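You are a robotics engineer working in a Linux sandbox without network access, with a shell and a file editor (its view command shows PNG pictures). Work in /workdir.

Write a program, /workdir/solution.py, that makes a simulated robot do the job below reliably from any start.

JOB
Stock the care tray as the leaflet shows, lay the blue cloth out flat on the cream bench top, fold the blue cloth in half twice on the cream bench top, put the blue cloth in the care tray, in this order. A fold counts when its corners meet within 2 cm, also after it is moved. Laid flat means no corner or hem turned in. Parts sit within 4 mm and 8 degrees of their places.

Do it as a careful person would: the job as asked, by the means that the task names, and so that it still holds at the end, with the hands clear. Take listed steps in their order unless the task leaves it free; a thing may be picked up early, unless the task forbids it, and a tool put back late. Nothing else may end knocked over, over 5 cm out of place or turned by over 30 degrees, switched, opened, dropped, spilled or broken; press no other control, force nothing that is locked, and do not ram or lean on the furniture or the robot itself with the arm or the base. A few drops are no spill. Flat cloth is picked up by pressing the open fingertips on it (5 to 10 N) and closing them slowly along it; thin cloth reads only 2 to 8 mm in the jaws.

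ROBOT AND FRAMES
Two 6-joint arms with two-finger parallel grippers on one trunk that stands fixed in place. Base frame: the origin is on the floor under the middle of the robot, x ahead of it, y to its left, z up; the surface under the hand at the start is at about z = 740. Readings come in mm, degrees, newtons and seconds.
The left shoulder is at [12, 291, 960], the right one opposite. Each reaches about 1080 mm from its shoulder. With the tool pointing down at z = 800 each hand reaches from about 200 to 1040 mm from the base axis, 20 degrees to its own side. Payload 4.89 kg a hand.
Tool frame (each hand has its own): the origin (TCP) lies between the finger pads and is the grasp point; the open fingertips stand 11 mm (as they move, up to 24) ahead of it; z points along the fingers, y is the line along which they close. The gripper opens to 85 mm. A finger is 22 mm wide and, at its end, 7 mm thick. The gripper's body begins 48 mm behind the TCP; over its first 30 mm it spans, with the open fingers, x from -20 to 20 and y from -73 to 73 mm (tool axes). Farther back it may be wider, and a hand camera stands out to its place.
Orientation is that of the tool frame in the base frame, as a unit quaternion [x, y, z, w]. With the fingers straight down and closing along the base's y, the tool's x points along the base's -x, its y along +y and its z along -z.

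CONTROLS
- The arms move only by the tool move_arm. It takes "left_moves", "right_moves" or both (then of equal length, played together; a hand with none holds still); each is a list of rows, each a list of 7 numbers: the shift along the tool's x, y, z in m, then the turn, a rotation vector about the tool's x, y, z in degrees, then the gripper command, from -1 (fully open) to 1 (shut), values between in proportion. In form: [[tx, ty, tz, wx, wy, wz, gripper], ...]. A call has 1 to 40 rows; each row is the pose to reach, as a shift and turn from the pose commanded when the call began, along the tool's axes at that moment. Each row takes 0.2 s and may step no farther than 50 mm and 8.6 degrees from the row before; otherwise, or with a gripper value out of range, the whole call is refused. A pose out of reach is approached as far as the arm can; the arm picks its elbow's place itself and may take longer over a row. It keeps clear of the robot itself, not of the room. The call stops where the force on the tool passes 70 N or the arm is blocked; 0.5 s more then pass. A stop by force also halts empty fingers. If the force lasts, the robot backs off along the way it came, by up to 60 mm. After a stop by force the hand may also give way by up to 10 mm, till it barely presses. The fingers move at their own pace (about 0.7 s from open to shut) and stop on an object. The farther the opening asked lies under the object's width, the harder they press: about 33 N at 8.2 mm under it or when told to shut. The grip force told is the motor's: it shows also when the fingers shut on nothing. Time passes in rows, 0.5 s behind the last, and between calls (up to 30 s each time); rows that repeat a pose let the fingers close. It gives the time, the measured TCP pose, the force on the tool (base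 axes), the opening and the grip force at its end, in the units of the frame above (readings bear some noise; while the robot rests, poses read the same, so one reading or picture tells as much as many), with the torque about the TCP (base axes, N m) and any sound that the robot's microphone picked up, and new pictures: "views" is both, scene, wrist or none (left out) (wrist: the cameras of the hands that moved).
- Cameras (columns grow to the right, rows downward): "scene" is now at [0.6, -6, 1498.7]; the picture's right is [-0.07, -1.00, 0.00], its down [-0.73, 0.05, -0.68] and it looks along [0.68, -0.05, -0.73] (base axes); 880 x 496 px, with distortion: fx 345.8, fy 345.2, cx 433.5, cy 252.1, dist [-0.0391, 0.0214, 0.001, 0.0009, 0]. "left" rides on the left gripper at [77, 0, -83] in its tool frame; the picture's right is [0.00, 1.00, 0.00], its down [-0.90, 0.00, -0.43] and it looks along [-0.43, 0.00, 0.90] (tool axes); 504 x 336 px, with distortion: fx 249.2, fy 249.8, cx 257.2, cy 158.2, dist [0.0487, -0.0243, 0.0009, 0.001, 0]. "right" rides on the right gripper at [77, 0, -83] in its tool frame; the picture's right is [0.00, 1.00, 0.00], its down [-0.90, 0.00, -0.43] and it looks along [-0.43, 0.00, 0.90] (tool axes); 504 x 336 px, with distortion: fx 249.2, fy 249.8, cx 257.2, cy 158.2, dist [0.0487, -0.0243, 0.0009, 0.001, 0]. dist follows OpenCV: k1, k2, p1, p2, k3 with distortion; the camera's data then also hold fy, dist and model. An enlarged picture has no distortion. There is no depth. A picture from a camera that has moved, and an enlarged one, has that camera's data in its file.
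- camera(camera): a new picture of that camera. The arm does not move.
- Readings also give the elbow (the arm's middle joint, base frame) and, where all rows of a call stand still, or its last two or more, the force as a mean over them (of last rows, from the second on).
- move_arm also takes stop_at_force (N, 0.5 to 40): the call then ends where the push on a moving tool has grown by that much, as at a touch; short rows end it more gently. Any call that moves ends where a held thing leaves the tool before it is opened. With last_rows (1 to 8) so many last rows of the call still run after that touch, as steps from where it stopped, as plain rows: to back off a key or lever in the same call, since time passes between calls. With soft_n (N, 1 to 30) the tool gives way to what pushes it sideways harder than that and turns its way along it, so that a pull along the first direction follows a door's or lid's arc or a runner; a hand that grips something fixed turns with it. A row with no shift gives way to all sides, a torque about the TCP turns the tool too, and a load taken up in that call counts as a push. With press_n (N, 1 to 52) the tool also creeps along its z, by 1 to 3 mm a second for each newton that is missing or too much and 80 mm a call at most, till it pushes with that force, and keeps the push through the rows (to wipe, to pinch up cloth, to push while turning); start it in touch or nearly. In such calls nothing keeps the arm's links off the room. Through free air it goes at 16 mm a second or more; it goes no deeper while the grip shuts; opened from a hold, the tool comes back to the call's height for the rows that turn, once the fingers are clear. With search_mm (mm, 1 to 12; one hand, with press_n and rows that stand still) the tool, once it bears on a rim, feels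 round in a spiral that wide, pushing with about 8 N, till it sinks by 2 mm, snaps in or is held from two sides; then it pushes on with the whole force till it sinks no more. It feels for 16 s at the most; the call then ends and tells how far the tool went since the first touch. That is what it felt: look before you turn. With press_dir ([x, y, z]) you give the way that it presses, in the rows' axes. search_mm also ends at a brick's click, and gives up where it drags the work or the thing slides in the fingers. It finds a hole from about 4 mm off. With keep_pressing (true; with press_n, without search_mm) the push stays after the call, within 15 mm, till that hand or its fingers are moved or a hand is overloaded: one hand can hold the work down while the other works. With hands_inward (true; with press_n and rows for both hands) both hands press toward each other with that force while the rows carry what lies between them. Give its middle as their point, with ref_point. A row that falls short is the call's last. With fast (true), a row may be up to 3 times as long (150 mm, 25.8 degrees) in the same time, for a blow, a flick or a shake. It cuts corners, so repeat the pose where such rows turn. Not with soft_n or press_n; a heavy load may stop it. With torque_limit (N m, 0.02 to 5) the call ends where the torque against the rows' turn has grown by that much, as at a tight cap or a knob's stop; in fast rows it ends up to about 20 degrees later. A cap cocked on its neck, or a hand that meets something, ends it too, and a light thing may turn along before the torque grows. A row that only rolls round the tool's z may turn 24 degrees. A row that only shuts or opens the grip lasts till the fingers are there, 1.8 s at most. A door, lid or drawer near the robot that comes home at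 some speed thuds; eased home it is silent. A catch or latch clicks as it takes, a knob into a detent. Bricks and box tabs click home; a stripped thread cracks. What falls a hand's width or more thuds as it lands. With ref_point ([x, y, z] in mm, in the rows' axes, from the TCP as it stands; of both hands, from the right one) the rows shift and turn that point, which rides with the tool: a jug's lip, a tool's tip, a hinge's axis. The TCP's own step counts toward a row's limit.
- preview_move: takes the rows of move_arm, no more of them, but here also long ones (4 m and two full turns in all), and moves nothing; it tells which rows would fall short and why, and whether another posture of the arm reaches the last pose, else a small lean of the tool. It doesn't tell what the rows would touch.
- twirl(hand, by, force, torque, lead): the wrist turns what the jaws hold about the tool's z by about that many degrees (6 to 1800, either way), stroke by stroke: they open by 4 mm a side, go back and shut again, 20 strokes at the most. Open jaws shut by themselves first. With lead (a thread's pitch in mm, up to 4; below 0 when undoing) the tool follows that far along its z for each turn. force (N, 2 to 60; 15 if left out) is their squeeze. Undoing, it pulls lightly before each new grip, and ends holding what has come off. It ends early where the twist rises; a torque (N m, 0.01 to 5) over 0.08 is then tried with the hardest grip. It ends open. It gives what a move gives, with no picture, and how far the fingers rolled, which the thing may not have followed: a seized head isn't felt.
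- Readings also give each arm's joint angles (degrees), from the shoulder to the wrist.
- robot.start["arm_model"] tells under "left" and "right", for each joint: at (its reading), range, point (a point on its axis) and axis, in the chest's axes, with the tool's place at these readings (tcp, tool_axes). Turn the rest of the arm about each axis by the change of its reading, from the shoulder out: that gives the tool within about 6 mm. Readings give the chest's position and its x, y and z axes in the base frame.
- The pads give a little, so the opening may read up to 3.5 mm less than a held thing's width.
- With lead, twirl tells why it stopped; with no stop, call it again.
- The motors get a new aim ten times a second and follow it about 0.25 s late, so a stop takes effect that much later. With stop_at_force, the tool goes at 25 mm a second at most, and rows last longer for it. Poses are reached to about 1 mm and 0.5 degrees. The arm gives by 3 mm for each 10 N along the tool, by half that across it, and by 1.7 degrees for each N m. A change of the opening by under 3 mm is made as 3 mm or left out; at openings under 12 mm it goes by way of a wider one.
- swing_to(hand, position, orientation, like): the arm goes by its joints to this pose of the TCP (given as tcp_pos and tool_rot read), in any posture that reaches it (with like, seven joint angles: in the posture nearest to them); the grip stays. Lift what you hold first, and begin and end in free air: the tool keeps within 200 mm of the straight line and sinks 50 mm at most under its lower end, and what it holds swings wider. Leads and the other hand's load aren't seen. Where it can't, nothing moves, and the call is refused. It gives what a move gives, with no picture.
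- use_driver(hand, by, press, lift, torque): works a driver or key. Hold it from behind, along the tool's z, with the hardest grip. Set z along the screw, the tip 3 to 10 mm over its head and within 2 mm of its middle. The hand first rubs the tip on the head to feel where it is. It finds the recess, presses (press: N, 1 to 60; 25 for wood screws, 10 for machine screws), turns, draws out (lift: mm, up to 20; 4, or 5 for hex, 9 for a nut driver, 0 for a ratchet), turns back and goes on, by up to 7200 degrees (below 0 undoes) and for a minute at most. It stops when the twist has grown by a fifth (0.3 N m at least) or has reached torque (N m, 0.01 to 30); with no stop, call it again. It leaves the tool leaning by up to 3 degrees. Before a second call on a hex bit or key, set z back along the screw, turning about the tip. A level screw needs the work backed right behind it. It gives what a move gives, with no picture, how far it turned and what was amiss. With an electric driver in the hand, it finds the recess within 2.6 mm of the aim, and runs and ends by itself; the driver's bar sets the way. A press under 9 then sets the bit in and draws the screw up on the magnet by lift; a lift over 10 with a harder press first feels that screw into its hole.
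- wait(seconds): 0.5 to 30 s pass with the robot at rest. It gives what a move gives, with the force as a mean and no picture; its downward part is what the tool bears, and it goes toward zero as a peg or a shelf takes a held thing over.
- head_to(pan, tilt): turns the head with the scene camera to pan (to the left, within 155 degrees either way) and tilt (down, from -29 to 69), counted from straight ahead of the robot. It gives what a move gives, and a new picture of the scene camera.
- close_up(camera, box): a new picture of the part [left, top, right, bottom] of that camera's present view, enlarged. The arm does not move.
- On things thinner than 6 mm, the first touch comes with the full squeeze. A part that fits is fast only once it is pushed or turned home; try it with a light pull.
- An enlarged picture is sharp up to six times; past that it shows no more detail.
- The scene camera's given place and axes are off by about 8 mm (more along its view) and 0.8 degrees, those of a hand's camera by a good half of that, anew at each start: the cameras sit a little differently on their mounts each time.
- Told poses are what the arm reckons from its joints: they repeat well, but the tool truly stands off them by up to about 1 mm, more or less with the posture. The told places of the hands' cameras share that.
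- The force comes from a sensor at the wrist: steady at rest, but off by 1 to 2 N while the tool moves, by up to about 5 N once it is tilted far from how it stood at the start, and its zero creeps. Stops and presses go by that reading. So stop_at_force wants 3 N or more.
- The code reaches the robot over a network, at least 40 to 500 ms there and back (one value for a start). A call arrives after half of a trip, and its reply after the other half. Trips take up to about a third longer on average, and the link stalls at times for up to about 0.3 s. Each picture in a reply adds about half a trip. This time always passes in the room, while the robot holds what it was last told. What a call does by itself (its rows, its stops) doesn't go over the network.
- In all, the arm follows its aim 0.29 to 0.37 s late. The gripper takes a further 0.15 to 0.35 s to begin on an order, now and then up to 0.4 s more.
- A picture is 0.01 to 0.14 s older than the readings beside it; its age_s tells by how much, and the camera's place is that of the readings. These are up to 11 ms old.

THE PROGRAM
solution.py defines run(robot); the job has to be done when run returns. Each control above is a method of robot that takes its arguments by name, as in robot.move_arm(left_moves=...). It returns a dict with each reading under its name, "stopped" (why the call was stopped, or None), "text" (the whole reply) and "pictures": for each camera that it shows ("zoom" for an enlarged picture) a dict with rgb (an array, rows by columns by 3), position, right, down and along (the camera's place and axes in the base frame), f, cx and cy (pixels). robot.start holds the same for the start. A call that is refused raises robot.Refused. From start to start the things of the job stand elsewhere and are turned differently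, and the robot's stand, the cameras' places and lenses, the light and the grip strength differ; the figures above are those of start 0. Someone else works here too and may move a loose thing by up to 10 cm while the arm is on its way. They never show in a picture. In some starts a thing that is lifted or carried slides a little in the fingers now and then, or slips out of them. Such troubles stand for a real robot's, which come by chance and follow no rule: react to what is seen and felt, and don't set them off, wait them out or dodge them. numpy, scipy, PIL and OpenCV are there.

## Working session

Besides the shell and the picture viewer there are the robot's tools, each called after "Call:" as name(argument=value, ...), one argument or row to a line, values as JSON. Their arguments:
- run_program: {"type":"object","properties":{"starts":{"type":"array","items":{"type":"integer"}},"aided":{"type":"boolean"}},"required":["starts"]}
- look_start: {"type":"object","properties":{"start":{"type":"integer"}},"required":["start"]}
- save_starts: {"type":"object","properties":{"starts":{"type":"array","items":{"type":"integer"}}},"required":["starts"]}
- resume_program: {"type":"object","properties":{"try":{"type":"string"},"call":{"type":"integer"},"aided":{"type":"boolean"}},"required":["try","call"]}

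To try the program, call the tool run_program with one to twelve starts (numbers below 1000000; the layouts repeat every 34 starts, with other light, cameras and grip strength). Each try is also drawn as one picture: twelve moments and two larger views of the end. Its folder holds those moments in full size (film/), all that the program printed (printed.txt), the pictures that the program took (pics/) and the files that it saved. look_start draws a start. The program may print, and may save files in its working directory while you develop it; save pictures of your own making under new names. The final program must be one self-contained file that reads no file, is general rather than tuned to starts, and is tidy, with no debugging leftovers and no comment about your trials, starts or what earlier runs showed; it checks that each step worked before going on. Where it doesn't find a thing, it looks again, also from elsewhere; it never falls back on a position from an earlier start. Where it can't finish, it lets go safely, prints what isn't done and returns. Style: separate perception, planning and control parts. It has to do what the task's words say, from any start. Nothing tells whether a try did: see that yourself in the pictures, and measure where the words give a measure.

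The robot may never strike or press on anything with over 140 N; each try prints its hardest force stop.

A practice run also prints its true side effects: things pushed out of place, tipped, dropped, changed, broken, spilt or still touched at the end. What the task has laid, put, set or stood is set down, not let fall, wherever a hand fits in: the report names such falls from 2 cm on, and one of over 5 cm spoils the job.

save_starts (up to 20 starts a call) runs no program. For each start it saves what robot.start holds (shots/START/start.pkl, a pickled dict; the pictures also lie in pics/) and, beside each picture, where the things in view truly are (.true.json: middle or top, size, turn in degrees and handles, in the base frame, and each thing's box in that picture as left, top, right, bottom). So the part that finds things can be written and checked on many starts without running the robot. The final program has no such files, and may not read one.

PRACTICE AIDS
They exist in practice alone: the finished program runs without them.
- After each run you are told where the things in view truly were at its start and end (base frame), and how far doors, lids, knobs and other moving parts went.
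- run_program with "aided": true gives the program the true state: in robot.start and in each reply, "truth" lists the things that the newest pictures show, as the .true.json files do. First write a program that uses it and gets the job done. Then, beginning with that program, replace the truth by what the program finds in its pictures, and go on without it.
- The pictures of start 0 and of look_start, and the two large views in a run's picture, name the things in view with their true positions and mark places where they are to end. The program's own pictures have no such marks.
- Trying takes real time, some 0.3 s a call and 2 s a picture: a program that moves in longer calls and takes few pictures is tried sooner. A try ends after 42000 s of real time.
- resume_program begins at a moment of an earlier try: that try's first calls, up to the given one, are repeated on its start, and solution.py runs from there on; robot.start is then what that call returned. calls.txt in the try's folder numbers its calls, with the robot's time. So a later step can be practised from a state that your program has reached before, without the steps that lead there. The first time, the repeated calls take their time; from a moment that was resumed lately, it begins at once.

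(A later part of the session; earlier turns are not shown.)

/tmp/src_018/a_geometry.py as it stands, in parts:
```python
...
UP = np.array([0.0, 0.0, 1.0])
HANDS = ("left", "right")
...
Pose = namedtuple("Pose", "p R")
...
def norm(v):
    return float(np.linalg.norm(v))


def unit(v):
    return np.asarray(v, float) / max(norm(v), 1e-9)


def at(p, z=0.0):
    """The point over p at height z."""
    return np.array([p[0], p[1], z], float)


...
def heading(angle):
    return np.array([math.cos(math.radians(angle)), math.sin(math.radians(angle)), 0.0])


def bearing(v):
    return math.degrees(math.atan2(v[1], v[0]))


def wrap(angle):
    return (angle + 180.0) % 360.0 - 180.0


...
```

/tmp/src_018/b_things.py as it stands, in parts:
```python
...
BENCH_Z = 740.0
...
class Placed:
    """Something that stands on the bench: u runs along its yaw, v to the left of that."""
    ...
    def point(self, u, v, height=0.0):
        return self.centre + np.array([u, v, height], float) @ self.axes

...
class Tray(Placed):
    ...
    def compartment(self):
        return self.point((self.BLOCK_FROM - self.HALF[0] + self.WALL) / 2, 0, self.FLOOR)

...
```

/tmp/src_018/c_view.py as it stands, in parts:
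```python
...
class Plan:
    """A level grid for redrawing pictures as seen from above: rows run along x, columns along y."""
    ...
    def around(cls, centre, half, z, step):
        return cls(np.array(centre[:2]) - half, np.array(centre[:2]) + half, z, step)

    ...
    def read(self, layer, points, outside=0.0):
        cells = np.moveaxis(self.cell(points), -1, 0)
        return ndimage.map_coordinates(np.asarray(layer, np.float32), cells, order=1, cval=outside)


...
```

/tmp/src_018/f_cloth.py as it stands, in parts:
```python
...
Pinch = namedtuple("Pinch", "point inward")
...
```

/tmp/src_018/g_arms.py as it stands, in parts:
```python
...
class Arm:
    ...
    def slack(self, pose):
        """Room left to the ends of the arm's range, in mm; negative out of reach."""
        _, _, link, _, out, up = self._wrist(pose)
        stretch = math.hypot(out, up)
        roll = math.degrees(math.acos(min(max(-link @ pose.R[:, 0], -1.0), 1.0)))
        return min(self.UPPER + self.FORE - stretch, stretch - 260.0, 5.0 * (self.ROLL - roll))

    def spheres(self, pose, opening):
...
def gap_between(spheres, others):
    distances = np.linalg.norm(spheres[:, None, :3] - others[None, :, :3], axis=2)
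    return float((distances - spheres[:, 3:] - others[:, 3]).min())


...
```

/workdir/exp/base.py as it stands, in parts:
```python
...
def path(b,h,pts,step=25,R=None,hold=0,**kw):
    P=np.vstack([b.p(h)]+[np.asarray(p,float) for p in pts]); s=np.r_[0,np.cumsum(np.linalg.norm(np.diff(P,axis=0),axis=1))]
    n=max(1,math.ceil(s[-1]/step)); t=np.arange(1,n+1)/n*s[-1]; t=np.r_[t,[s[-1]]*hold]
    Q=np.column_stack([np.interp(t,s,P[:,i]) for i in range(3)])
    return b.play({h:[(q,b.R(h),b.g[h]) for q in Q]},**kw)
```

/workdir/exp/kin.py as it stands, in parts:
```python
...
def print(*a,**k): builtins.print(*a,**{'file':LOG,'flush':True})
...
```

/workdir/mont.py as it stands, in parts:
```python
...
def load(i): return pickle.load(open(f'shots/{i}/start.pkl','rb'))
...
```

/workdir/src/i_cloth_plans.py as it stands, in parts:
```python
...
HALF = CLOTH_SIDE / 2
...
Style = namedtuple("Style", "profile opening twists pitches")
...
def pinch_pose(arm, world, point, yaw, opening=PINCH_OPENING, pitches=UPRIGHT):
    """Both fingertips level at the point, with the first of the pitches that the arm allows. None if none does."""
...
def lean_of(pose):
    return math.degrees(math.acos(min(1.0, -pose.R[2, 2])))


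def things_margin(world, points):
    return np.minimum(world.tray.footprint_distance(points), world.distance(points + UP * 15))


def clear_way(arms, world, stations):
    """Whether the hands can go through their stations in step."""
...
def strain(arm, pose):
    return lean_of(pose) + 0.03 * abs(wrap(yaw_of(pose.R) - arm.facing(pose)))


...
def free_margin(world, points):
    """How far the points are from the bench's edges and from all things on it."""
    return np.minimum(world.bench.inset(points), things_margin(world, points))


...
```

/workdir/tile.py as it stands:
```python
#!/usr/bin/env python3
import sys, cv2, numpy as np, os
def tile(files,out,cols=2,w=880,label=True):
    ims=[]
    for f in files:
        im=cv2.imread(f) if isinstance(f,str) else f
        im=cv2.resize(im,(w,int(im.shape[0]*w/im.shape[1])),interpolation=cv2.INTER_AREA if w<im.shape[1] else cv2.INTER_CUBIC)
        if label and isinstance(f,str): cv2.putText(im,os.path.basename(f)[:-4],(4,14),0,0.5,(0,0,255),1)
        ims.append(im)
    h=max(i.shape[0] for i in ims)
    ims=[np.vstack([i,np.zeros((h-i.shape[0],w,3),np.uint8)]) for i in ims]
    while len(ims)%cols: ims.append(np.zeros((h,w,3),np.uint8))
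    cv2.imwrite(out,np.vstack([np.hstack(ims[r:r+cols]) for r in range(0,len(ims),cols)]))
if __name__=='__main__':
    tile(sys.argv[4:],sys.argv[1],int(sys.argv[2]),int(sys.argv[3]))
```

```bash
cd /workdir && cat src/p_stock.py
```

```text
# ======================================================================================
# The steps of the job
# ======================================================================================

class Survey:
    """Finds the things and keeps the world up to date."""

    def __init__(self, control):
        self.control, self.world, self.references = control, control.world, {}

    def reference(self, view):
        if view.camera not in self.references:
            self.references[view.camera] = bench_colour(view)
        return bench_colour_in(view, self.references[view.camera])

    def first_look(self):
        control, world = self.control, self.world
        control.rest()
        world.bench = find_bench(control.turn_head((720, 0, BENCH_Z)))
        view = control.turn_head(world.bench.point(250, -100))
        world.leaflet = find_leaflet(view, world.bench, self.reference(view))
        self.find_tray()
        self.calibrate()
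        view = control.look("scene")
        world.bench = find_bench(view)
        world.leaflet = find_leaflet(view, world.bench, self.reference(view))

    def find_tray(self):
        """From the head, and from other angles of the head if it is not seen at once."""
        control, world = self.control, self.world
        for aside in (None, -300, 300):
            view = control.look("scene") if aside is None else control.turn_head(world.bench.point(250, aside))
            rough = spot_tray(view, world.bench, self.reference(view))
            if rough is None:
                continue
            close = control.enlarge(view, rough.centre, 200)
            if not world.empty_holes():
                yaw = rough.yaw if abs(wrap(rough.yaw - world.tray.yaw)) < 90 else rough.yaw + 180
                world.tray = Tray(rough.centre, yaw)
                return
            score, tray = max((match_holes(close, Tray(rough.centre, rough.yaw + turn), world.empty_holes(), 25, 7)
                               for turn in (0, 180)), key=lambda match: match[0])
            if score > 0.3:
                world.tray = fit_tray([close], [tray], world.empty_holes(), control.mounts)[0]
                return
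        raise Trouble("the care tray was not found")

    def calibrate(self):
        """Finds how the cameras sit on their mounts from several views of the tray."""
        control, world = self.control, self.world
        tray, views, guesses = world.tray, [], []
        corners = [tray.point(u, v, 35) for u in (-155, 155) for v in (-112, 112)]
        for hand in HANDS:
            arm = control.arms[hand]
            target = tray.point(45, 0, 35)
            facing = bearing(target - arm.base)
            for turn, distance, sight in ((-85, 290, (-18, 0)), (-40, 400, (-15, 20)), (0, 250, (-18, 0)),
                                          (0, 430, (-30, 0)), (40, 400, (-15, -20)), (85, 290, (-18, 0))):
                pose = arm.viewpoint(target, distance, facing + turn, sight)
                if pose is None or pose.p[2] < BENCH_Z + 150 or control.travel(hand, pose, FULL_OPENING):
                    continue
                whole = control.look(hand)
                view = control.enlarge(whole, corners, 12)
                score, guess = match_holes(view, tray, LEAFLET_ORDER, 40, 4)
                if score > 0.3:
                    views.append(view)
                    guesses.append(guess)
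                if distance > 420 or hand not in self.references:
                    self.references[hand] = bench_colour(whole)
            control.rest([hand])
        cameras = [hand for hand in HANDS if sum(view.camera == hand for view in views) >= 2]
        if not cameras:
            raise Trouble("the hand cameras did not see the care tray")
        world.tray, control.mounts, _ = fit_tray(views, guesses, LEAFLET_ORDER, control.mounts, cameras)
        close = control.look_closely("scene", corners, 20)
        guess = match_holes(close, tray, LEAFLET_ORDER, 25, 4)[1]
        control.mounts = fit_tray([close], [guess], LEAFLET_ORDER, control.mounts, ["scene"], world.tray)[1]

    def spot_items(self, view, kinds, plan):
        """Notes those of the kinds that the view shows upright on the bench."""
        for kind in kinds:
            score, item = spot_item(view, self.reference(view), kind, self.world.resting_places(plan, kind))
            if score > 0.5:
                self.world.items[kind] = item

    def find_items(self):
        """Looks over the bench round the tray from the head."""
        control, world = self.control, self.world
        whole = control.look("scene")
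        cloth = spot_cloth(whole, self.reference(whole), world.bench)
        world.heap = None if cloth is None else cloth[::15] + UP * 5
        middle = world.bench.local(world.tray.centre)[1]
        corners = [world.bench.point(u, middle + v, z) for u in (0, 560) for v in (-560, 260) for z in (0, 110)]
        view = control.enlarge(whole, corners)
        self.spot_items(view, world.empty_holes(), Plan(np.min(corners, 0), np.max(corners, 0), BENCH_Z, 3.5))

    def overlook(self, target, distance=380, sights=(-25, -5)):
        """Brings a hand's camera over the target. Returns that hand, or None."""
        control = self.control
        for hand in sorted(HANDS, key=lambda hand: apart(control.arms[hand].base, target)):
            arm = control.arms[hand]
            for sight in sights:
                pose = arm.viewpoint(target, distance, bearing(target - arm.base), (sight, 0))
                if pose:
                    control.rest([OTHER[hand]])
                    if not control.travel(hand, pose, FULL_OPENING):
                        return hand
        return None

    def search(self, kind, last_seen):
        """Looks for an item, upright or lying: first where it was last, then all over the bench."""
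        control, world = self.control, self.world
        across = world.bench.local(world.tray.centre)[1]
        targets = [world.bench.point(u, across + v) for v in (-270, 0, -500, 230) for u in (350, 140)]
        for target in ([] if last_seen is None else [at(last_seen, BENCH_Z)]) + targets:
            hand = world.bench.inset(target) > -100 and self.overlook(target)
            if not hand:
                continue
            whole, found = control.look(hand), []
            places = world.resting_places(Plan.around(target, 210, BENCH_Z, 3.5), kind, True)
            for axes in ((UP,), [heading(yaw) for yaw in range(0, 360, 15)]):
                score, guess = spot_item(whole, self.reference(whole), kind, places, axes)
                note("search", kind.name, score, guess and (guess.foot, guess.axis))
                if score > 0.25:
                    found.append(self.measure(hand, guess, 12, whole)[1:])
            item, share = max(found, key=lambda each: each[1], default=(None, 0))
            if share > 0.72:
                world.items[kind] = item
                return item
        return None

    def measure(self, hand, known, search, whole=None):
        """Measures an item within search of its known place. Returns the view, the item or None, and the share seen."""
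        control, kind = self.control, known.kind
        view = control.enlarge(whole or control.look(hand), [known.foot, known.foot + known.axis * kind.height],
                               search + kind.radius)
        places = self.world.resting_places(Plan.around(middle_of(known), search, BENCH_Z, 1.5), kind, True)
        axes = [UP] if upright(known) else [heading(bearing(known.axis) + turn) for turn in range(-12, 13, 4)]
        item, share = locate_item(view, self.reference(view), kind, places, axes, known)
        t = truth(kind.name)
        note("measure", kind.name, share, item and (item.foot, item.axis), t and item and middle_of(item) - t["centre"])
        if item and upright(item):
            item = Item(kind, at(item.foot, BENCH_Z + self.world.tray.support(item.foot)), UP)
        return view, item if share > 0.52 else None, share

    def check_tray(self, hand):
        """Measures the tray again from a hand near it, also if it has been moved. False if it is not seen."""
        control, world = self.control, self.world
        whole, empty = control.look(hand), world.empty_holes()
        for guess in (world.tray, None):
            guess = guess or match_holes(whole, world.tray, empty, 120, 20)[1]
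            view = control.enlarge(whole, [guess.point(u, v, 30) for u in (40, 155) for v in (-112, 112)], 10)
            tray, _, share = fit_tray([view], [guess], empty, control.mounts)
            t = truth("care tray")
            note("tray", share, tray.point(105, 0) - world.tray.point(105, 0), tray.yaw, t and (tray.centre - t["centre"], t["yaw"]))
            if share > 0.15:
                world.tray = tray
                return True
        return False


class Handling:
    """Takes, carries and puts down the items."""

    def __init__(self, control, survey):
        self.control, self.survey, self.world = control, survey, control.world
        self.skin, self.last_seen = None, {}

    def take(self, hand, item, pose_for):
        """Grips an item, measured once more from over it; pose_for gives the hand's pose for the item."""
        control, kind = self.control, item.kind
        pose = pose_for(item)
        rise = max(kind.height * item.axis[2] + item.foot[2] - pose.p[2], 0) + 45
        if control.travel(hand, Pose(pose.p + UP * rise, pose.R), open_for(kind)):
            return False
        del self.world.items[kind]
        self.last_seen[kind] = item.foot
        _, seen, _ = self.survey.measure(hand, item, 20)
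        if not seen or apart(seen.foot, item.foot) > 12:
            return False
        pose = pose_for(seen)
        control.move({hand: [Pose(pose.p + UP * (rise - 15), pose.R)]})
        if not control.move({hand: [pose]}, 15, stop_at_force=8):
            control.move({hand: [pose]})
            if self.close_on(hand, seen):
                self.skin = item_skin(self.look_at_load(hand), control.carried(hand))
                return True
        self.let_go(hand, kind)
        return False

    def close_on(self, hand, item):
        control = self.control
        control.grip([hand], 2 * item.kind.radius - 9)
        note("grip", control.opening(hand), control.state[hand + "_grip_force"])
        pose = control.pose(hand)
        control.loads[hand] = Item(item.kind, pose.R.T @ (item.foot - pose.p) * (1, 0, 1), pose.R.T @ item.axis)
        return self.gripping(hand)

    def gripping(self, hand):
        control = self.control
        return (abs(control.opening(hand) - 2 * control.loads[hand].kind.radius + 1) < 3.5
                and control.state[hand + "_grip_force"] > 8)

    def look_at_load(self, hand):
        item = self.control.carried(hand)
        ends = [item.foot - item.axis * 35, item.foot + item.axis * item.kind.height]
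        return self.control.look_closely(hand, ends, item.kind.radius + 8)

    def check_load(self, hand):
        """Looks how far the held item has slid in the fingers. None if it is gone."""
        control, load = self.control, self.control.loads[hand]
        self.last_seen[load.kind] = control.carried(hand).foot
        if not self.gripping(hand):
            note("LOST", control.opening(hand))
            return None
        slide = item_slide(self.look_at_load(hand), control.carried(hand), self.skin)
        t, known = truth(load.kind.name), control.carried(hand)
        if abs(slide) > 2: note(" held", slide, "true", t and (control.pose(hand).R.T @ (t["centre"] - middle_of(known)), t["tilt"], t["yaw"]))
        if abs(slide) > 2:
            control.loads[hand] = Item(load.kind, load.foot - slide * load.axis, load.axis)
        return slide

    def carry(self, hand, goal):
        """Lifts the held item and takes it to the pose that goal gives. False if it is no longer held well."""
        control = self.control
        stopped = control.lift([hand], max(20.0, BENCH_Z + Tray.RIM + 14 - control.carried(hand).foot[2]), 15)
        slide = self.check_load(hand)
        if stopped or slide is None or slide > 12:
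            return False
        stopped = control.travel(hand, goal(), pace=28)
        slide = self.check_load(hand)
        if stopped and slide is not None:
            stopped = control.travel(hand, goal(), pace=28)
        return slide is not None and not stopped

    def holding_over(self, hand, foot, axes):
        """The hand's pose that has the held item's foot at that place."""
        return Pose(foot - axes @ self.control.loads[hand].foot, axes)

    def put_down(self, hand):
        """Lowers what the hand holds till it rests, and lets go."""
        control = self.control
        item, now = control.carried(hand), control.pose(hand)
        self.last_seen[item.kind] = item.foot
        if self.gripping(hand):
            drop = item.foot[2] - BENCH_Z - (0 if upright(item) else item.kind.radius)
            control.move({hand: [Pose(now.p - UP * (drop + 4), now.R)]}, 6, stop_at_force=4)
        self.let_go(hand, item.kind)

    def let_go(self, hand, kind):
        self.control.grip([hand], open_for(kind))
        self.control.loads[hand] = None
        self.control.lift([hand], kind.height - kind.hold + 50)

    def take_upright(self, item, grasp):
        return self.take(grasp.hand, item, lambda seen: grasp_pose(seen.kind, seen.foot, grasp.yaw, grasp.pitch))

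    def relay(self, item):
        """Moves an item that no hand can take to its hole from where it stands."""
        plan = plan_relay(self.control.arms, self.world, item)
        note("relay", plan)
        if plan:
            grasp, place = plan
            self.control.rest([OTHER[grasp.hand]])
            if self.take_upright(item, grasp):
                axes = tool_axes(grasp.seat_yaw, grasp.pitch)
                self.carry(grasp.hand, lambda: self.holding_over(grasp.hand, place + UP * 30, axes))
                self.put_down(grasp.hand)

    def right(self, item):
        """Stands a lying item up, or at least lays it where it can be stood up."""
        plan = plan_righting(self.control.arms, self.world, item)
        note("righting", plan and (plan[0], plan[1].p, plan[1].R[:, 2], plan[2].p, plan[2].R[:, 2]))
        if plan is None:
            del self.world.items[item.kind]
            return
        hand, take, put = plan
        pitch = math.degrees(math.asin(-take.R[2, 0]))
        self.control.rest([OTHER[hand]])
        if self.take(hand, item, lambda seen: lying_grasp(
                seen, yaw_of(take.R) + wrap(bearing(seen.axis) - bearing(item.axis)), pitch)):
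            self.carry(hand, lambda: Pose(put.p + UP * 40, put.R))
            self.put_down(hand)


class Stocking(Handling):
    """Puts the items into their holes in the leaflet's order."""

    def run(self):
        self.survey.find_items()
        for kind in self.world.empty_holes():
            if kind not in self.world.items:
                self.survey.search(kind, None)
        for kind in self.world.empty_holes():
            if not any(self.attempt(kind) for _ in range(9)):
                raise Trouble(f"the {kind.name} is not in its hole")

    def attempt(self, kind):
        control, world = self.control, self.world
        item = world.items.get(kind) or self.survey.search(kind, self.last_seen.get(kind))
        if not item:
            raise Trouble(f"the {kind.name} was not found")
        if not upright(item):
            self.right(item)
            return False
        seat = world.tray.hole(kind, Tray.FLOOR)
        plans = plan_grasps(control.arms, world, item, seat)
        if not plans:
            self.relay(item)
            return False
        hand = plans[0].hand
        control.rest([OTHER[hand]])
        label = self.inspect(hand, kind)
        if kind not in world.items:
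            return False
        turn = None if label is None else wrap(world.tray.yaw - 90 - label)
        plans = plan_grasps({hand: control.arms[hand]}, world, world.items[kind], seat, turn)
        if not plans or not self.take_upright(world.items[kind], plans[0]) or not self.seat(kind, plans[0]):
            return False
        if turn is not None:
            self.turn_label(kind, wrap(turn - (plans[0].seat_yaw - plans[0].yaw)))
        if not self.is_seated(hand, kind):
            world.stocked.remove(kind)
            self.last_seen[kind] = seat
        return kind in world.stocked

    def inspect(self, hand, kind):
        """Looks at an item and its neighbours from near by. Returns the bearing of its label, if it has one."""
        control, world = self.control, self.world
        arm, sightings, label = control.arms[hand], [], None
        self.last_seen[kind] = foot = world.items[kind].foot
        for turn, sight in ((0, (-28, 0)), (0, (-5, 36)), (0, (-5, -36)), (70, (-5, 36)), (-70, (-5, -36))):
            pose = arm.viewpoint(foot + UP * 35, 290, bearing(foot - arm.base) + turn, sight)
            if pose is None or control.travel(hand, pose, FULL_OPENING):
                continue
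            whole = control.look(hand)
            self.survey.spot_items(whole, world.empty_holes(), Plan.around(foot, 160, BENCH_Z, 2.5))
            view, item, share = self.survey.measure(hand, world.items[kind], 20, whole)
            if item:
                sightings = [each for each in sightings if apart(each[1].foot, item.foot) < 15] + [(share, item, view)]
                item = world.items[kind] = max(sightings, key=lambda each: each[0])[1]
                foot = item.foot
                if kind.label:
                    label = label_bearing(sum(label_votes(view, self.survey.reference(view), item)
                                              for _, _, view in sightings))
            if (item and (label is not None or not kind.label)) or (not sightings and sight[1]):
                break
        if not sightings:
            del world.items[kind]
        note("label", label, truth(kind.name) and (truth(kind.name)["yaw"] - 90) % 360)
        return label

    def seat(self, kind, grasp):
        control, world, hand = self.control, self.world, grasp.hand
        axes = tool_axes(grasp.seat_yaw, grasp.pitch)

        def over(height):
            return self.holding_over(hand, world.tray.hole(kind, height), axes)

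        if self.carry(hand, lambda: over(Tray.RIM + 14)):
            for attempt in range(3):
                self.survey.check_tray(hand)
                if apart(control.pose(hand).p, over(0).p) > 10 and control.travel(hand, over(Tray.RIM + 14), pace=28):
                    break
                for _ in range(2):
                    control.move({hand: [over(Tray.BLOCK_TOP + 4)]}, 15)
                control.move({hand: [over(Tray.FLOOR - 3)]}, 4, stop_at_force=5)
                note("down", control.pose(hand).p - over(Tray.FLOOR).p, control.force(hand))
                if attempt and control.pose(hand).p[2] > over(Tray.FLOOR + 8).p[2]:
                    control.play({hand: [control.pose(hand)] * 3}, press_n=8, search_mm=5,
                                 press_dir=(axes.T @ -UP).tolist())
                    note("spiral", control.pose(hand).p - over(Tray.FLOOR).p, control.force(hand))
                if control.pose(hand).p[2] < over(Tray.FLOOR + 8).p[2]:
                    world.stocked.append(kind)
                    self.let_go(hand, kind)
                    return True
                control.lift([hand], 20)
                if self.check_load(hand) is None:
                    break
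            if self.gripping(hand):
                place = world.roomy_places(control.pose(hand).p, kind)[0]
                control.travel(hand, self.holding_over(hand, place + UP * 30, axes), pace=28)
        self.put_down(hand)
        return False

    def is_seated(self, hand, kind):
        seated = Item(kind, self.world.tray.hole(kind, Tray.FLOOR), UP)
        view = self.control.look_closely(hand, [seated.foot, seated.foot + UP * kind.height], kind.radius + 15)
        item, share = fit_item(view, seated, (1, 1, 3), 0.7, BENCH_Z + Tray.BLOCK_TOP + 3)
        good = share > 0.55 and norm(item.foot - seated.foot) < 5.5
        if not good or share < 0.75: note("seated", share, item.foot - seated.foot, item.axis)
        return good

    def turn_label(self, kind, turn):
        """Turns a seated item in its hole, stroke by stroke, till its label faces as the tray's does."""
        control, world = self.control, self.world
        seat = world.tray.hole(kind, Tray.FLOOR)
        for _ in range(4):
            stroke = abs(turn) > 4 and plan_stroke(control.arms, world, kind, turn)
            if not stroke:
                return
            hand, pitch, first, last = stroke
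            note("stroke", stroke)
            control.rest([OTHER[hand]])
            if control.travel(hand, grasp_pose(kind, seat, first, pitch, kind.height - kind.hold + 35), open_for(kind)):
                return
            if not control.move({hand: [grasp_pose(kind, seat, first, pitch)]}, 15, stop_at_force=8):
                control.grip([hand], 2 * kind.radius - 5)
                count = math.ceil(abs(last - first) / 7.5)
                poses = [grasp_pose(kind, seat, yaw, pitch, 2) for yaw in np.linspace(first, last, count + 1)]
                control.play({hand: poses + [grasp_pose(kind, seat, last, pitch)]})
                turn -= last - first
            self.let_go(hand, kind)
```

```bash
cd /workdir && cat src/d_room.py; ls exp; cat exp/c1.py exp/r1.py exp/d1.py; cat lg.sh cl.py cp.py
```

```text
# Colours against the bench top: log brightness, log red/green, log blue/green, and their spreads.
COLOURS = {
    "bench": ((0.0, 0.0, 0.0), (0.30, 0.03, 0.04)),
    "wood": ((-0.55, 0.22, -0.29), (0.40, 0.06, 0.09)),
    "brown": ((-1.15, 0.37, -0.32), (0.26, 0.07, 0.11)),
    "black": ((-1.35, 0.01, 0.04), (0.28, 0.06, 0.08)),
    "green": ((-0.90, -0.48, -0.20), (0.30, 0.15, 0.10)),
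    "white": ((-0.08, -0.015, 0.05), (0.25, 0.035, 0.035)),
    "gold": ((-0.68, 0.18, -0.62), (0.30, 0.05, 0.12)),
    "red": ((-0.98, 0.65, -0.05), (0.28, 0.11, 0.09)),
}


def bench_colour(view):
    """The colour that most of the brighter things at the bench's height have."""
    seen = view.colours(Plan((600, -400), (950, 600), BENCH_Z, 8).points).reshape(-1, 3)
    seen = seen[~np.isnan(seen[:, 0])]
    return np.median(seen[seen.sum(1) >= np.median(seen.sum(1))], 0)


def bench_colour_in(view, known):
    """The known colour of the bench, at the brightness that it has in this view."""
    shade = shades(view.rgb[::4, ::4], known).reshape(-1, 3)
    bare = shade[(abs(shade[:, 1]) < 0.04) & (abs(shade[:, 2]) < 0.05) & (abs(shade[:, 0]) < 0.5)]
    if len(bare) < 0.08 * len(shade):
        return known
    return known * math.exp(np.percentile(bare[:, 0], 65))


def shades(rgb, bench):
    """Brightness and two colour ratios, against the bench's colour."""
    t = tones(rgb) - tones(bench)
    return np.stack([t.mean(-1), t[..., 0] - t[..., 1], t[..., 2] - t[..., 1]], -1)


def likeness(shade, colour):
    middle, spread = COLOURS[colour]
    return np.nan_to_num(np.exp(-0.5 * (((shade - middle) / spread) ** 2).sum(-1) / 1.5))


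def best_placing(plan, layers, yaws, allowed=None):
    """Slides and turns a pattern over the plan. layers: pairs of a map and the pattern's points on it.

    Returns the best mean of the maps under the points, with its place and yaw."""
    best = (-np.inf, None, None)
    for yaw in yaws:
        axes = np.array([heading(yaw)[:2], heading(yaw + 90)[:2]])
        total = 0
        for layer, pattern in layers:
            cells = np.rint(np.asarray(pattern, float) @ axes / plan.step).astype(int)
            half = np.abs(cells).max()
            kernel = np.zeros((2 * half + 1,) * 2, np.float32)
            np.add.at(kernel, tuple((cells + half).T), 1.0 / len(cells) / len(layers))
            total = total + cv2.filter2D(layer.astype(np.float32), -1, kernel, borderType=cv2.BORDER_CONSTANT)
        if allowed is not None:
            total = np.where(allowed, total, -np.inf)
        cell = np.unravel_index(np.argmax(total), total.shape)
        if total[cell] > best[0]:
            best = (float(total[cell]), plan.place(cell), yaw)
    return best


def patch(us, vs):
    return np.array(list(itertools.product(us, vs)), float)


def find_bench(view):
    """The bench top, from the steps in brightness at its front edge and at its two ends."""
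    plan = Plan((300, -1100), (1100, 1300), BENCH_Z, 2.0)
    light = tones(view.colours(plan.points)).mean(-1)
    rise = np.nan_to_num(ndimage.gaussian_filter(light, (1.2, 3), order=(1, 0))).clip(0, 0.03)
    xs, ys = np.arange(380.0, 720.0), np.arange(-350.0, 550.0, 10)
    slopes = np.radians(np.arange(-6, 6.1, 0.25))
    lines = np.array([plan.read(rise, np.stack(np.broadcast_arrays(xs[:, None] - slope * ys, ys), -1)).mean(1)
                      for slope in slopes])
    row, column = np.unravel_index(np.argmax(lines), lines.shape)
    line = lines[row]
    peaks = [i for i in range(column, min(column + 30, len(xs) - 1))
             if line[i] >= max(line[i - 1], line[i + 1], 0.3 * line[column])]
    front = Placed((xs[max(peaks)], 0, BENCH_Z), math.degrees(slopes[row]))
    sideways = np.nan_to_num(ndimage.gaussian_filter(light, (3, 2), order=(0, 1))).clip(-0.03, 0.03)
    vs = np.arange(-1000.0, 1250.0, 2)
    strips = front.centre + np.arange(20, 300, 10)[:, None, None] * front.axes[0] + vs[:, None] * front.axes[1]
    steps = plan.read(sideways, strips).mean(0)
    span = int(BENCH_WIDTH / 2)
    right, left = steps[:-span], -steps[span:]
    near = np.argmax(ndimage.maximum_filter1d(right, 21) + ndimage.maximum_filter1d(left, 21) + 0.1 * (right + left))
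    window = slice(max(near - 20, 0), near + 21)
    ends = [vs[window][np.argmax(side[window])] for side in (right, left)]
    return Bench(front.point(0, np.mean(ends) + BENCH_WIDTH / 2), front.yaw)


def find_leaflet(view, bench, reference):
    """The leaflet, from the pattern of its brown pictures, or None."""
    shade = shades(view.rgb, reference)
    brown = (shade[..., 1] - shade[..., 2]).clip(0, 0.6)
    local, pattern = Leaflet.pattern()
    middle, yaw = bench.point(500, 0), bench.yaw
    for span, step, turns, blur, every in (((200, 520), 16.0, range(-24, 25, 12), 3.0, 3),
                                           ((24, 24), 4.0, np.arange(-12, 12.1, 1.5), 1.0, 1)):
        smooth = cv2.GaussianBlur(brown.astype(np.float32), (0, 0), blur)
        feet = Plan(middle[:2] - span, middle[:2] + span, BENCH_Z, step).points.reshape(-1, 3)
        model, best = unit(pattern[::every] - pattern[::every].mean()), []
        for turn in turns:
            pixels = view.project(feet[:, None] + local[::every] @ Placed(middle, yaw + turn).axes)
            seen = cv2.remap(smooth, pixels.astype(np.float32), None, cv2.INTER_LINEAR)
            scores = seen @ model / (np.linalg.norm(seen - seen.mean(1, keepdims=True), axis=1) + 0.3)
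            best.append((scores.max(), feet[np.argmax(scores)], yaw + turn))
        score, middle, yaw = max(best, key=lambda match: match[0])
    note("leaflet", score)
    return Leaflet(middle, yaw) if score > 0.4 else None


def spot_tray(view, bench, reference):
    """The tray's rough place, as a wooden oblong; which end holds the block is left open."""
    plan = Plan(bench.point(-40, -BENCH_WIDTH / 2), bench.point(620, BENCH_WIDTH / 2), BENCH_Z + 25, 5.0)
    wood = (likeness(shades(view.colours(plan.points), reference), "wood") > 0.2) * 1.0
    (u, v), step = Tray.HALF, 10
    inside = patch(np.arange(5 - u, u, step), np.arange(5 - v, v, step))
    around = np.vstack([patch((-u - 20, u + 20), np.arange(-v, v, step)),
                        patch(np.arange(-u, u, step), (-v - 25, v + 25))])
    score, place, yaw = best_placing(plan, ((wood, inside), (1 - wood, around)), np.arange(0, 180, 3),
                                     bench.inset(plan.points) > 60)
    return Tray(at(place, BENCH_Z), yaw) if score > 0.7 else None


def match_holes(view, guess, empty, slack, turn):
    """Moves the guess by up to slack and turn so that the empty holes fall on dark discs."""
    plan = Plan.around(guess.centre, 190 + slack, guess.centre[2] + Tray.BLOCK_TOP, 1.0)
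    light = tones(view.colours(plan.points)).mean(-1)
    light = np.where(np.isnan(light), np.nanmedian(light), light).astype(np.float32)
    layers = []
    for kind in empty:
        half = int(kind.radius) + 6
        radius = np.hypot(*np.mgrid[-half:half + 1, -half:half + 1]) - kind.radius - Tray.PLAY
        inner, outer = (radius > -3.5) & (radius < -0.5), (radius > 0.5) & (radius < 3.5)
        kernel = (outer / outer.sum() - inner / inner.sum()).astype(np.float32)
        layers.append((cv2.filter2D(light, -1, kernel), [kind.hole]))
    near = np.linalg.norm((plan.points - guess.centre)[..., :2], axis=-1) <= slack
    score, place, yaw = best_placing(plan, layers, guess.yaw + np.arange(-turn, turn + 0.1, 1.0), near)
    return score, Tray(at(place, guess.centre[2]), yaw)


def fit_tray(views, guesses, empty, mounts, cameras=(), known=None):
    """Fits the tray's edges to the views, each with its own first guess, and the mounts of the named cameras.

    A known tray stays where it is. Returns the tray, the mounts and the share of the edges that were found."""
    local, outward, rims = Tray.outline(empty)
    first = guesses[0]

    def unpack(x):
        fitted = dict(mounts, **{camera: x[3 + 6 * i:9 + 6 * i] for i, camera in enumerate(cameras)})
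        for view in views:
            view.remount(fitted[view.camera])
        return (known or Tray(first.centre + at(x), first.yaw + x[2])), fitted

    def misses(x, seen):
        tray, _ = unpack(x)
        parts = []
        for view, (chosen, pixels) in zip(views, seen):
            found = tray.local(view.onto(pixels, tray.centre[2] + local[chosen, 2]))
            parts.append(((found - local[chosen]) * outward[chosen]).sum(1) * np.where(rims[chosen], 1.0, 0.5))
        return np.concatenate(parts)

    trust = np.r_[1e-3, 1e-3, 1e-3, np.tile([1, 1, 1, 0.12, 0.12, 0.12], len(cameras))]
    x = np.concatenate([np.zeros(3)] + [mounts[camera] for camera in cameras])
    for round_, reach in enumerate((3.5, 3.0, 2.0, 1.5)):
        tray, _ = unpack(x)
        seen = []
        for view, guess in zip(views, guesses):
            model = guess if round_ == 0 else tray
            points, directions = model.centre + local @ model.axes, outward @ model.axes
            pixels, steps = np.zeros((len(local), 2)), np.zeros(len(local))
            for part, darker_inside in ((rims, True), (~rims, False)):
                if part.any():
                    pixels[part], steps[part] = find_edges(view, points[part], directions[part], reach, darker_inside)
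            seen.append((steps > 0.03, pixels[steps > 0.03]))
        offsets = misses(x, seen)
        design = np.column_stack([(misses(x + step, seen) - offsets) / 0.01 for step in 0.01 * np.eye(len(x))])
        x = x + robust_step(design, -offsets, 1.0, trust, x, (20.0, 2.0, 1.0, 0.5, 0.4, 0.4))
    close = int((abs(misses(x, seen)) < 0.6).sum())
    return (*unpack(x), close / (len(local) * len(views)))
_all.py
_pre.py
base.py
c1.py
d1.py
d2.py
d3.py
d4.py
d5.py
e1.py
e2.py
e3.py
e4.py
e5.py
e6.py
e7.py
e8.py
kin.py
r1.py
r2.py
def run(robot):
    world = World(); control = Control(robot, world); survey = Survey(control)
    try:
        survey.first_look()
        pickle.dump((control.mounts, survey.references, [(t.centre, t.yaw) for t in (world.bench, world.tray, world.leaflet)]), open("cal.pkl", "wb"))
        survey.find_items()
        Spreading(control, survey).run()
        note("FLAT")
    except Exception:
        note(traceback.format_exc())
def run(robot):
    world = World(); control = Control(robot, world); survey = Survey(control)
    try:
        survey.first_look()
        t = truth("care tray")
        note("tray", world.tray.centre, wrap(world.tray.yaw), t and (t["centre"], t["yaw"]), "bench", world.bench.centre, world.bench.yaw, "leaf", world.leaflet and (world.leaflet.centre, world.leaflet.yaw))
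        pickle.dump((control.mounts, survey.references), open("cal.pkl", "wb"))
        Stocking(control, survey).run()
        control.rest(); control.look_closely("scene", world.tray.centre, 200)
        note("STOCKED")
    except Exception:
        note(traceback.format_exc())
def run(robot):
    try:
        control, survey = resumed(robot); sp = Spreading(control, survey); w = control.world
        sp.site = plan_site(sp.arms, w); sp.lines = trail_lines(sp.arms, w, sp.site); sp.marks, sp.missed = [], []
        st0 = sp.stretch
        def stretch(stations):
            stations = st0(stations)
            for way, seq in ((sp.site.axes[0], (60, -60, 60, -60, 60, -60, 0, 0, 0, 0, 0, 0)), (UP, (0, 140, 0, 140, 0, 140, 140, 70, 0, 0, 0))):
                control.move({h: [Pose(stations[h][0].p - sp.site.axes[0] * 0 + UP * 10, stations[h][0].R)] for h in HANDS})
                r = control.play({h: [Pose(control.pose(h).p + way * a, control.pose(h).R) for a in seq] for h in HANDS}, fast=True)
                note("shake", r, control.opening("left"), control.opening("right")); hang(); note(np.array(truth("blue cloth")["own_corners"]))
            return stations
        sp.stretch = stretch
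        o = sp.look()
        tips = sorted(o.tips, key=lambda t: -t.point[1] + t.point[0])[:2]
        sp.spread(o, [(t, 1) for t in tips]); sp.look()
    except Exception:
        note(traceback.format_exc())
#!/bin/bash
# usage: lg.sh RUN PATTERN [NLINES]  : filtered logs
cd /workdir; for d in runs/$1; do echo "== ${d#runs/}"; grep -E "$2" $d/log.txt | grep -v "^ *File\|STOP stopped in row .* the force on the tool ch" | sed -E 's/\.0*([], )])/\1/g; s/(worktop|wood|beeswax|touch-up) //; s/^ +//' | cut -c1-${W:-130} | tail -${3:-100}; done
#!/usr/bin/env python3
import sys,glob,numpy as np,cv2
from tile import tile
fs=[]; n=int(sys.argv[2]); 
for d in sorted(glob.glob('runs/'+sys.argv[1])):
    f=sorted(glob.glob(d+'/cl_*.png'))[int(sys.argv[4]) if len(sys.argv)>4 else 0:]; f+=[np.zeros((480,480,3),np.uint8)]*(-len(f)%n); fs+=f
tile(fs,'v/a.png',n,int(sys.argv[3]),label=False)
#!/usr/bin/env python3
# usage: cp.py RUNDIR COLS WIDTH call call ...  -> v/a.png with the pictures of these calls
import sys,glob,os
sys.path.insert(0,'/workdir'); from tile import tile
def pics(D):
    fs=sorted(f for f in glob.glob(D+'/pics/*.png') if not os.path.basename(f).startswith('000_'))
    ns=[int(l.split()[0]) for l in open(D+'/calls.txt') if l.split()[-1] in('close_up','camera','head_to')]
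    return dict(zip(ns[len(ns)-len(fs):],fs))
if __name__=='__main__':
    out=[]
    for a in sys.argv[4:]:
        D='/workdir/runs/'+sys.argv[1]
        if ':' in a: s,a=a.split(':'); D=D.split('_start')[0]+'_start'+s
        m=pics(D); out.append(m[max(k for k in m if k<=int(a))])
    tile(out,'/workdir/v/a.png',int(sys.argv[2]),int(sys.argv[3]))
```

```bash
cd /workdir && ls v | head -50; cat exp/e7.py | head -120; python3 -c "
import json
t=json.load(open('shots/1/pics/000_scene.true.json'))
print(json.dumps(t)[:3000])"
```

```text
a.png
b.png
m0.png
m18.png
m27.png
m9.png
def run(robot):
    b=Bot(robot); b.cam('scene'); b.say()
    C=corners(b); hem=C.mean(0); v=unit((C[0]+C[3]-C[1]-C[2])*[1,1,0]); u=dirv(ang(v)-90)
    pl=hem-u*15; pr=hem-u*128; D=113+2
    pinchR(b,pairposes(pr,pl,14),w=40); b.say('pinch2'); log(b.st['left_joint angles'],b.st['right_joint angles'])
    c=(pr+pl)/2; rid=ang(u)
    pairpath(b,c,rid,D,rid-90,[(0,60),(0,165)],t=14,step=25,hold=1); b.say('hang2'); log(gaps(b))
    pairpath(b,[620,200],60,D,-30,[(220,160),(210,145)],t=14); scenezoom(b,[760,110]);  b.say('hang2'); log(gaps(b))
    pairpath(b,[620,200],60,D,-30,[(150,110),(30,25),(0,4)],t=14); b.say('laid2'); tipzoom(b,['left','right'])
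    release(b,['left','right'],36); follow(b,{'right':[([500,-130,900],45)],'left':[([750,400,900],-115)]},step=48); park(b); scenezoom(b,[690,160],130); b.say('fold2'); log(gaps(b))
{"time_s": 0.0, "things": [{"name": "care tray", "centre": [660.0, -220.0, 760.0], "size": [310.0, 224.0, 40.0], "yaw": -90.0, "tilt": 0, "foot_top_z": [740.0, 780.0], "box": [454, 230, 597, 310]}, {"name": "worktop oil bottle", "centre": [703.0, -525.0, 793.0], "size": [40.0, 40.0, 106.0], "yaw": -90.0, "tilt": 0, "foot_top_z": [740.0, 846.0], "box": [626, 225, 653, 263]}, {"name": "wood soap bottle", "centre": [539.0, -427.0, 789.0], "size": [32.0, 32.0, 98.0], "yaw": -2.0, "tilt": 0, "foot_top_z": [740.0, 838.0], "box": [610, 279, 636, 316]}, {"name": "beeswax jar", "centre": [886.0, -215.0, 766.0], "size": [48.0, 48.0, 52.0], "yaw": -69.0, "tilt": 0, "foot_top_z": [740.0, 792.0], "box": [496, 194, 516, 218]}, {"name": "touch-up stick", "centre": [895.0, -307.0, 775.0], "size": [21.0, 21.0, 70.0], "yaw": -139.0, "tilt": 0, "foot_top_z": [740.0, 810.0], "box": [532, 189, 544, 212]}, {"name": "touch-up pen", "centre": [897.0, -132.0, 776.0], "size": [14.0, 14.0, 72.0], "yaw": -73.0, "tilt": 0, "foot_top_z": [740.0, 812.0], "box": [473, 190, 479, 212]}, {"name": "blue cloth", "centre": [661.0, 143.0, 757.0], "corners": [[657.0, 269.0, 741.0], [646.0, 25.0, 774.0], [752.0, 32.0, 741.0], [659.0, 270.0, 755.0]], "top_z": 793.0, "own_corners": [[657.0, 269.0, 741.0], [666.0, 164.0, 740.0], [752.0, 32.0, 741.0], [601.0, 159.0, 741.0]], "lies_open": 0.26, "box": [321, 247, 424, 296]}, {"name": "cream bench top", "top": [880.0, -50.0, 740.0], "size": [1280.0, 780.0], "yaw": -90.0}, {"name": "care tray", "top": [660.0, -174.0, 746.0], "size": [198.0, 204.0], "yaw": -90.0}]}
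```

View /workdir/start0/pics/000_scene.png

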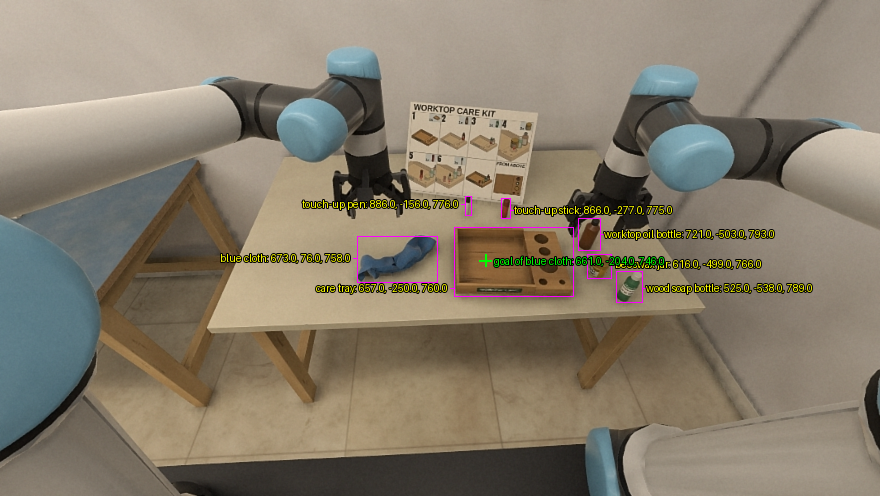

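```bash
cd /workdir && cat > src/j_fold_plans.py <<'E'


# How two hands carry a hanging cloth as one: at what height of the fingertips, and its way down as in Style.
Drape = namedtuple("Drape", "height profile opening")
FOLD = Drape(165.0, ((200, 150), (150, 110), (30, 25), (0, 3)), 36.0)
STOW = Drape(215.0, ((150, 160), (140, 125), (25, 25), (0, 3)), 36.0)
PAIR_PITCHES = (0, 8, -8, 14, -14, 20, -20, 26, -26, 32, -32)


def carried_along(pose, first, last):
    """Where a pose gets to when the frame that it rides on goes from first to last."""
    turn = last.axes.T @ first.axes
    return Pose(last.centre + turn @ (pose.p - first.centre), turn @ pose.R)


def pair_holds(arms, world, pinches, opening):
    """Poses in which the two hands can pinch at the two places side by side, the easiest first."""
    pairs = []
    for order in (pinches, pinches[::-1]):
        options = []
        for hand, pinch in zip(HANDS, order):
            poses = [pinch_pose(arms[hand], world, pinch.point, pinch.inward + turn, opening, (pitch,))
                     for turn in (0, 180) for pitch in PAIR_PITCHES]
            options.append([(strain(arms[hand], pose) + 0.02 * lean_of(pose) ** 2, pose, arms[hand].spheres(pose, opening))
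                            for pose in poses if pose])
        pairs += [(left[0] + right[0], {"left": left[1], "right": right[1]})
                  for left, right in itertools.product(*options) if gap_between(left[2], right[2]) > 12]
    return sorted(pairs, key=lambda pair: pair[0])


def drape_frames(first, last, style):
    """From the frame of the pinch straight up, across, and down along the last frame's u."""
    start, turn = at(last.point(-style.profile[0][0], 0), BENCH_Z), wrap(last.yaw - first.yaw)
    shares = np.linspace(0, 1, 2 + int(abs(turn) // 15))
    return ([first] + [Placed(first.centre + share * (start - first.centre) + UP * style.height, first.yaw + share * turn)
                       for share in shares]
            + [Placed(last.point(-before, 0, height), last.yaw) for before, height in style.profile])


def plan_drape(arms, world, holds, first, last, style, tries=4):
    """The cost and the stations that take the cloth from one frame to the other by one of the holds, or None."""
    frames = drape_frames(first, last, style)
    for cost, hold in holds:
        if all(arms[hand].slack(carried_along(hold[hand], first, frame)) > 6 for frame in frames[::-1] for hand in HANDS):
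            stations = {hand: [carried_along(hold[hand], first, frame) for frame in frames] for hand in HANDS}
            if clear_way(arms, world, stations):
                return cost, stations
            tries -= 1
            if not tries:
                break
    return None


def line_pinches(line, length, inset=15.0):
    """Places near the ends of a line that runs along its frame's v."""
    return [Pinch(line.point(0, side * (length / 2 - inset)), line.yaw - side * 90) for side in (1, -1)]


def handy_yaw(arms, point):
    """The yaw of a frame at the point whose v lies squarely before both arms."""
    return bearing(sum(unit(at(point - arm.base)) for arm in arms.values()))


def askew(arms, frame):
    return abs(wrap(2 * (frame.yaw - handy_yaw(arms, frame.centre)))) / 2


def fold_places(arms, world, near, length, skew):
    """Frames for the spine of a fold of this length, with room for the cloth behind it, the best first.

    skew: by how much the spine should lie askew before the arms."""
    centres = Plan.around(near, 240, BENCH_Z, 30.0).points.reshape(-1, 3)
    shape = np.array([(u, v * length / 2, 0) for u in (0, -70, -HALF, -200) for v in (-1, 0, 1)])
    options = []
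    for yaw in range(0, 360, 15):
        points = centres[:, None] + shape @ Placed((0, 0, 0), yaw).axes
        margin = np.minimum(free_margin(world, points[:, :9]).min(1), things_margin(world, points[:, 9:]).min(1) + 10)
        middles = points[:, 4]
        reach = np.max([np.linalg.norm((middles - arm.base)[:, :2], axis=1) for arm in arms.values()], 0)
        cost = 0.6 * np.maximum(70 - margin, 0) + 0.1 * np.maximum(reach - 700, 0) + 0.02 * np.linalg.norm(middles - near, axis=1)
        for i in np.argsort(np.where(margin > 20, cost, 1e6))[:4]:
            if margin[i] > 20:
                frame = Placed(centres[i], yaw)
                options.append((cost[i] + 0.3 * abs(askew(arms, frame) - skew), frame))
    return [frame for _, frame in sorted(options, key=lambda option: option[0])]


def plan_fold(arms, world, line, length, places, then=None):
    """Stations that fold the cloth along the line and the frame where its spine ends, or None.

    then: tells whether the next step can be done from a place."""
    holds, plans = pair_holds(arms, world, line_pinches(line, length), FOLD.opening), []
    for rank, place in enumerate(places[:40] if holds else ()):
        first = Placed(line.centre, line.yaw + 180 * (abs(wrap(place.yaw - line.yaw)) > 90))
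        plan = plan_drape(arms, world, holds, first, place, FOLD)
        if plan and (then is None or then(place)):
            plans.append((plan[0] + rank + 0.1 * abs(wrap(place.yaw - first.yaw)), plan[1], place))
            if len(plans) == 3:
                break
    return min(plans, key=lambda plan: plan[0]) if plans else None


def stow_places(tray):
    """Frames for the edge by which the folded cloth is laid into the compartment."""
    middle = tray.compartment()
    return [Placed(middle + heading(tray.yaw + turn) * (HALF / 2 - 18), tray.yaw + turn) for turn in (-90, 90, 180, 0)]
E
cat > /tmp/t2.py <<'E'
import sys,time; sys.path.insert(0,'/tmp')
exec(open('/tmp/lib.py').read()) if False else None
E
cat /tmp/lib.py; cat /tmp/s.py | head -60
```

```text
import sys,pickle,glob,json,time; sys.path.insert(0,'/workdir')
for f in sorted(glob.glob('/workdir/src/[a-y]_*.py')): exec(open(f).read())
from tile import tile
np.set_printoptions(precision=2,suppress=True,linewidth=170)
Z6=np.zeros(6)
def loadpic(png):
    d=json.load(open(png[:-4]+'.json')); d={k:(np.array(v) if isinstance(v,list) else v) for k,v in d.items()}; d['rgb']=cv2.imread(png)[:,:,::-1]; return d
def note(*a): print(*[np.round(x,2) if isinstance(x,(float,np.ndarray,np.floating)) else x for x in a],end=' ')
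def truth(n): return None
from cp import pics
exec(open('/tmp/lib.py').read())
note=lambda *a: None
def world_of(D):
    st=pickle.load(open(D+'/start.pkl','rb')); d=json.load(open(D+'/pics/000_scene.true.json')); d=d if isinstance(d,list) else d.get('things',d)
    T={t['name']:t for t in d if 'centre' in t}
    v=View(loadpic(D+'/pics/000_scene.png'),'scene',Z6); w=World(); w.bench=find_bench(v); w.leaflet=find_leaflet(v,w.bench,bench_colour(v))
    w.tray=Tray(at(T['care tray']['centre'],740),T['care tray']['yaw']); w.stocked=list(LEAFLET_ORDER)
    return {h:Arm(h,st) for h in HANDS},w
if __name__=='__main__':
  ims=[]
  for s in range(34):
    arms,w=world_of('shots/%d'%s); t=time.time(); site=plan_site(arms,w); t=time.time()-t
    im=np.full((200,300,3),255,np.uint8); P=lambda q:np.array([[150-(p[1]-100)/4.5,200-(p[0]-380)/4.5] for p in q]).astype(np.int32)
    cv2.polylines(im,[P([w.bench.point(u,v) for u,v in((0,-650),(0,650),(800,650),(800,-650))])],True,(0,0,0)); cv2.polylines(im,[P([w.tray.point(u,v) for u,v in((-155,-112),(-155,112),(155,112),(155,-112))])],True,(0,90,160))
    cv2.polylines(im,[P([w.leaflet.point(0,-210),w.leaflet.point(0,210)])],False,(0,160,0)); txt='%d'%s
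    if site:
        C=np.array([site.point(u*145,v*145) for u,v in((-1,-1),(-1,1),(1,1),(1,-1))]); cv2.polylines(im,[P(C)],True,(255,0,0)); cv2.line(im,*map(tuple,P(C[[0,3]])),(0,0,255),2)
        L=trail_lines(arms,w,site); e,tw=L[0]; cv2.arrowedLine(im,*map(tuple,P([e-heading(tw)*400,e])),(200,0,200))
        ls=[lean_of(p) for way in(1,-1) for ps in plan_lay(arms,w,hem_ends(site,way),hem_ends(site,way),site.yaw+90-90*way,SPREAD)[1].values() for p in ps[-1:]]
        txt+=' m%.0f lean%.0f t%.1f'%(free_margin(w,C).min(),max(ls),t)
    cv2.putText(im,txt,(3,14),0,0.5,(0,0,0)); ims.append(im)
  tile(ims,'v/a.png',7,270)
```

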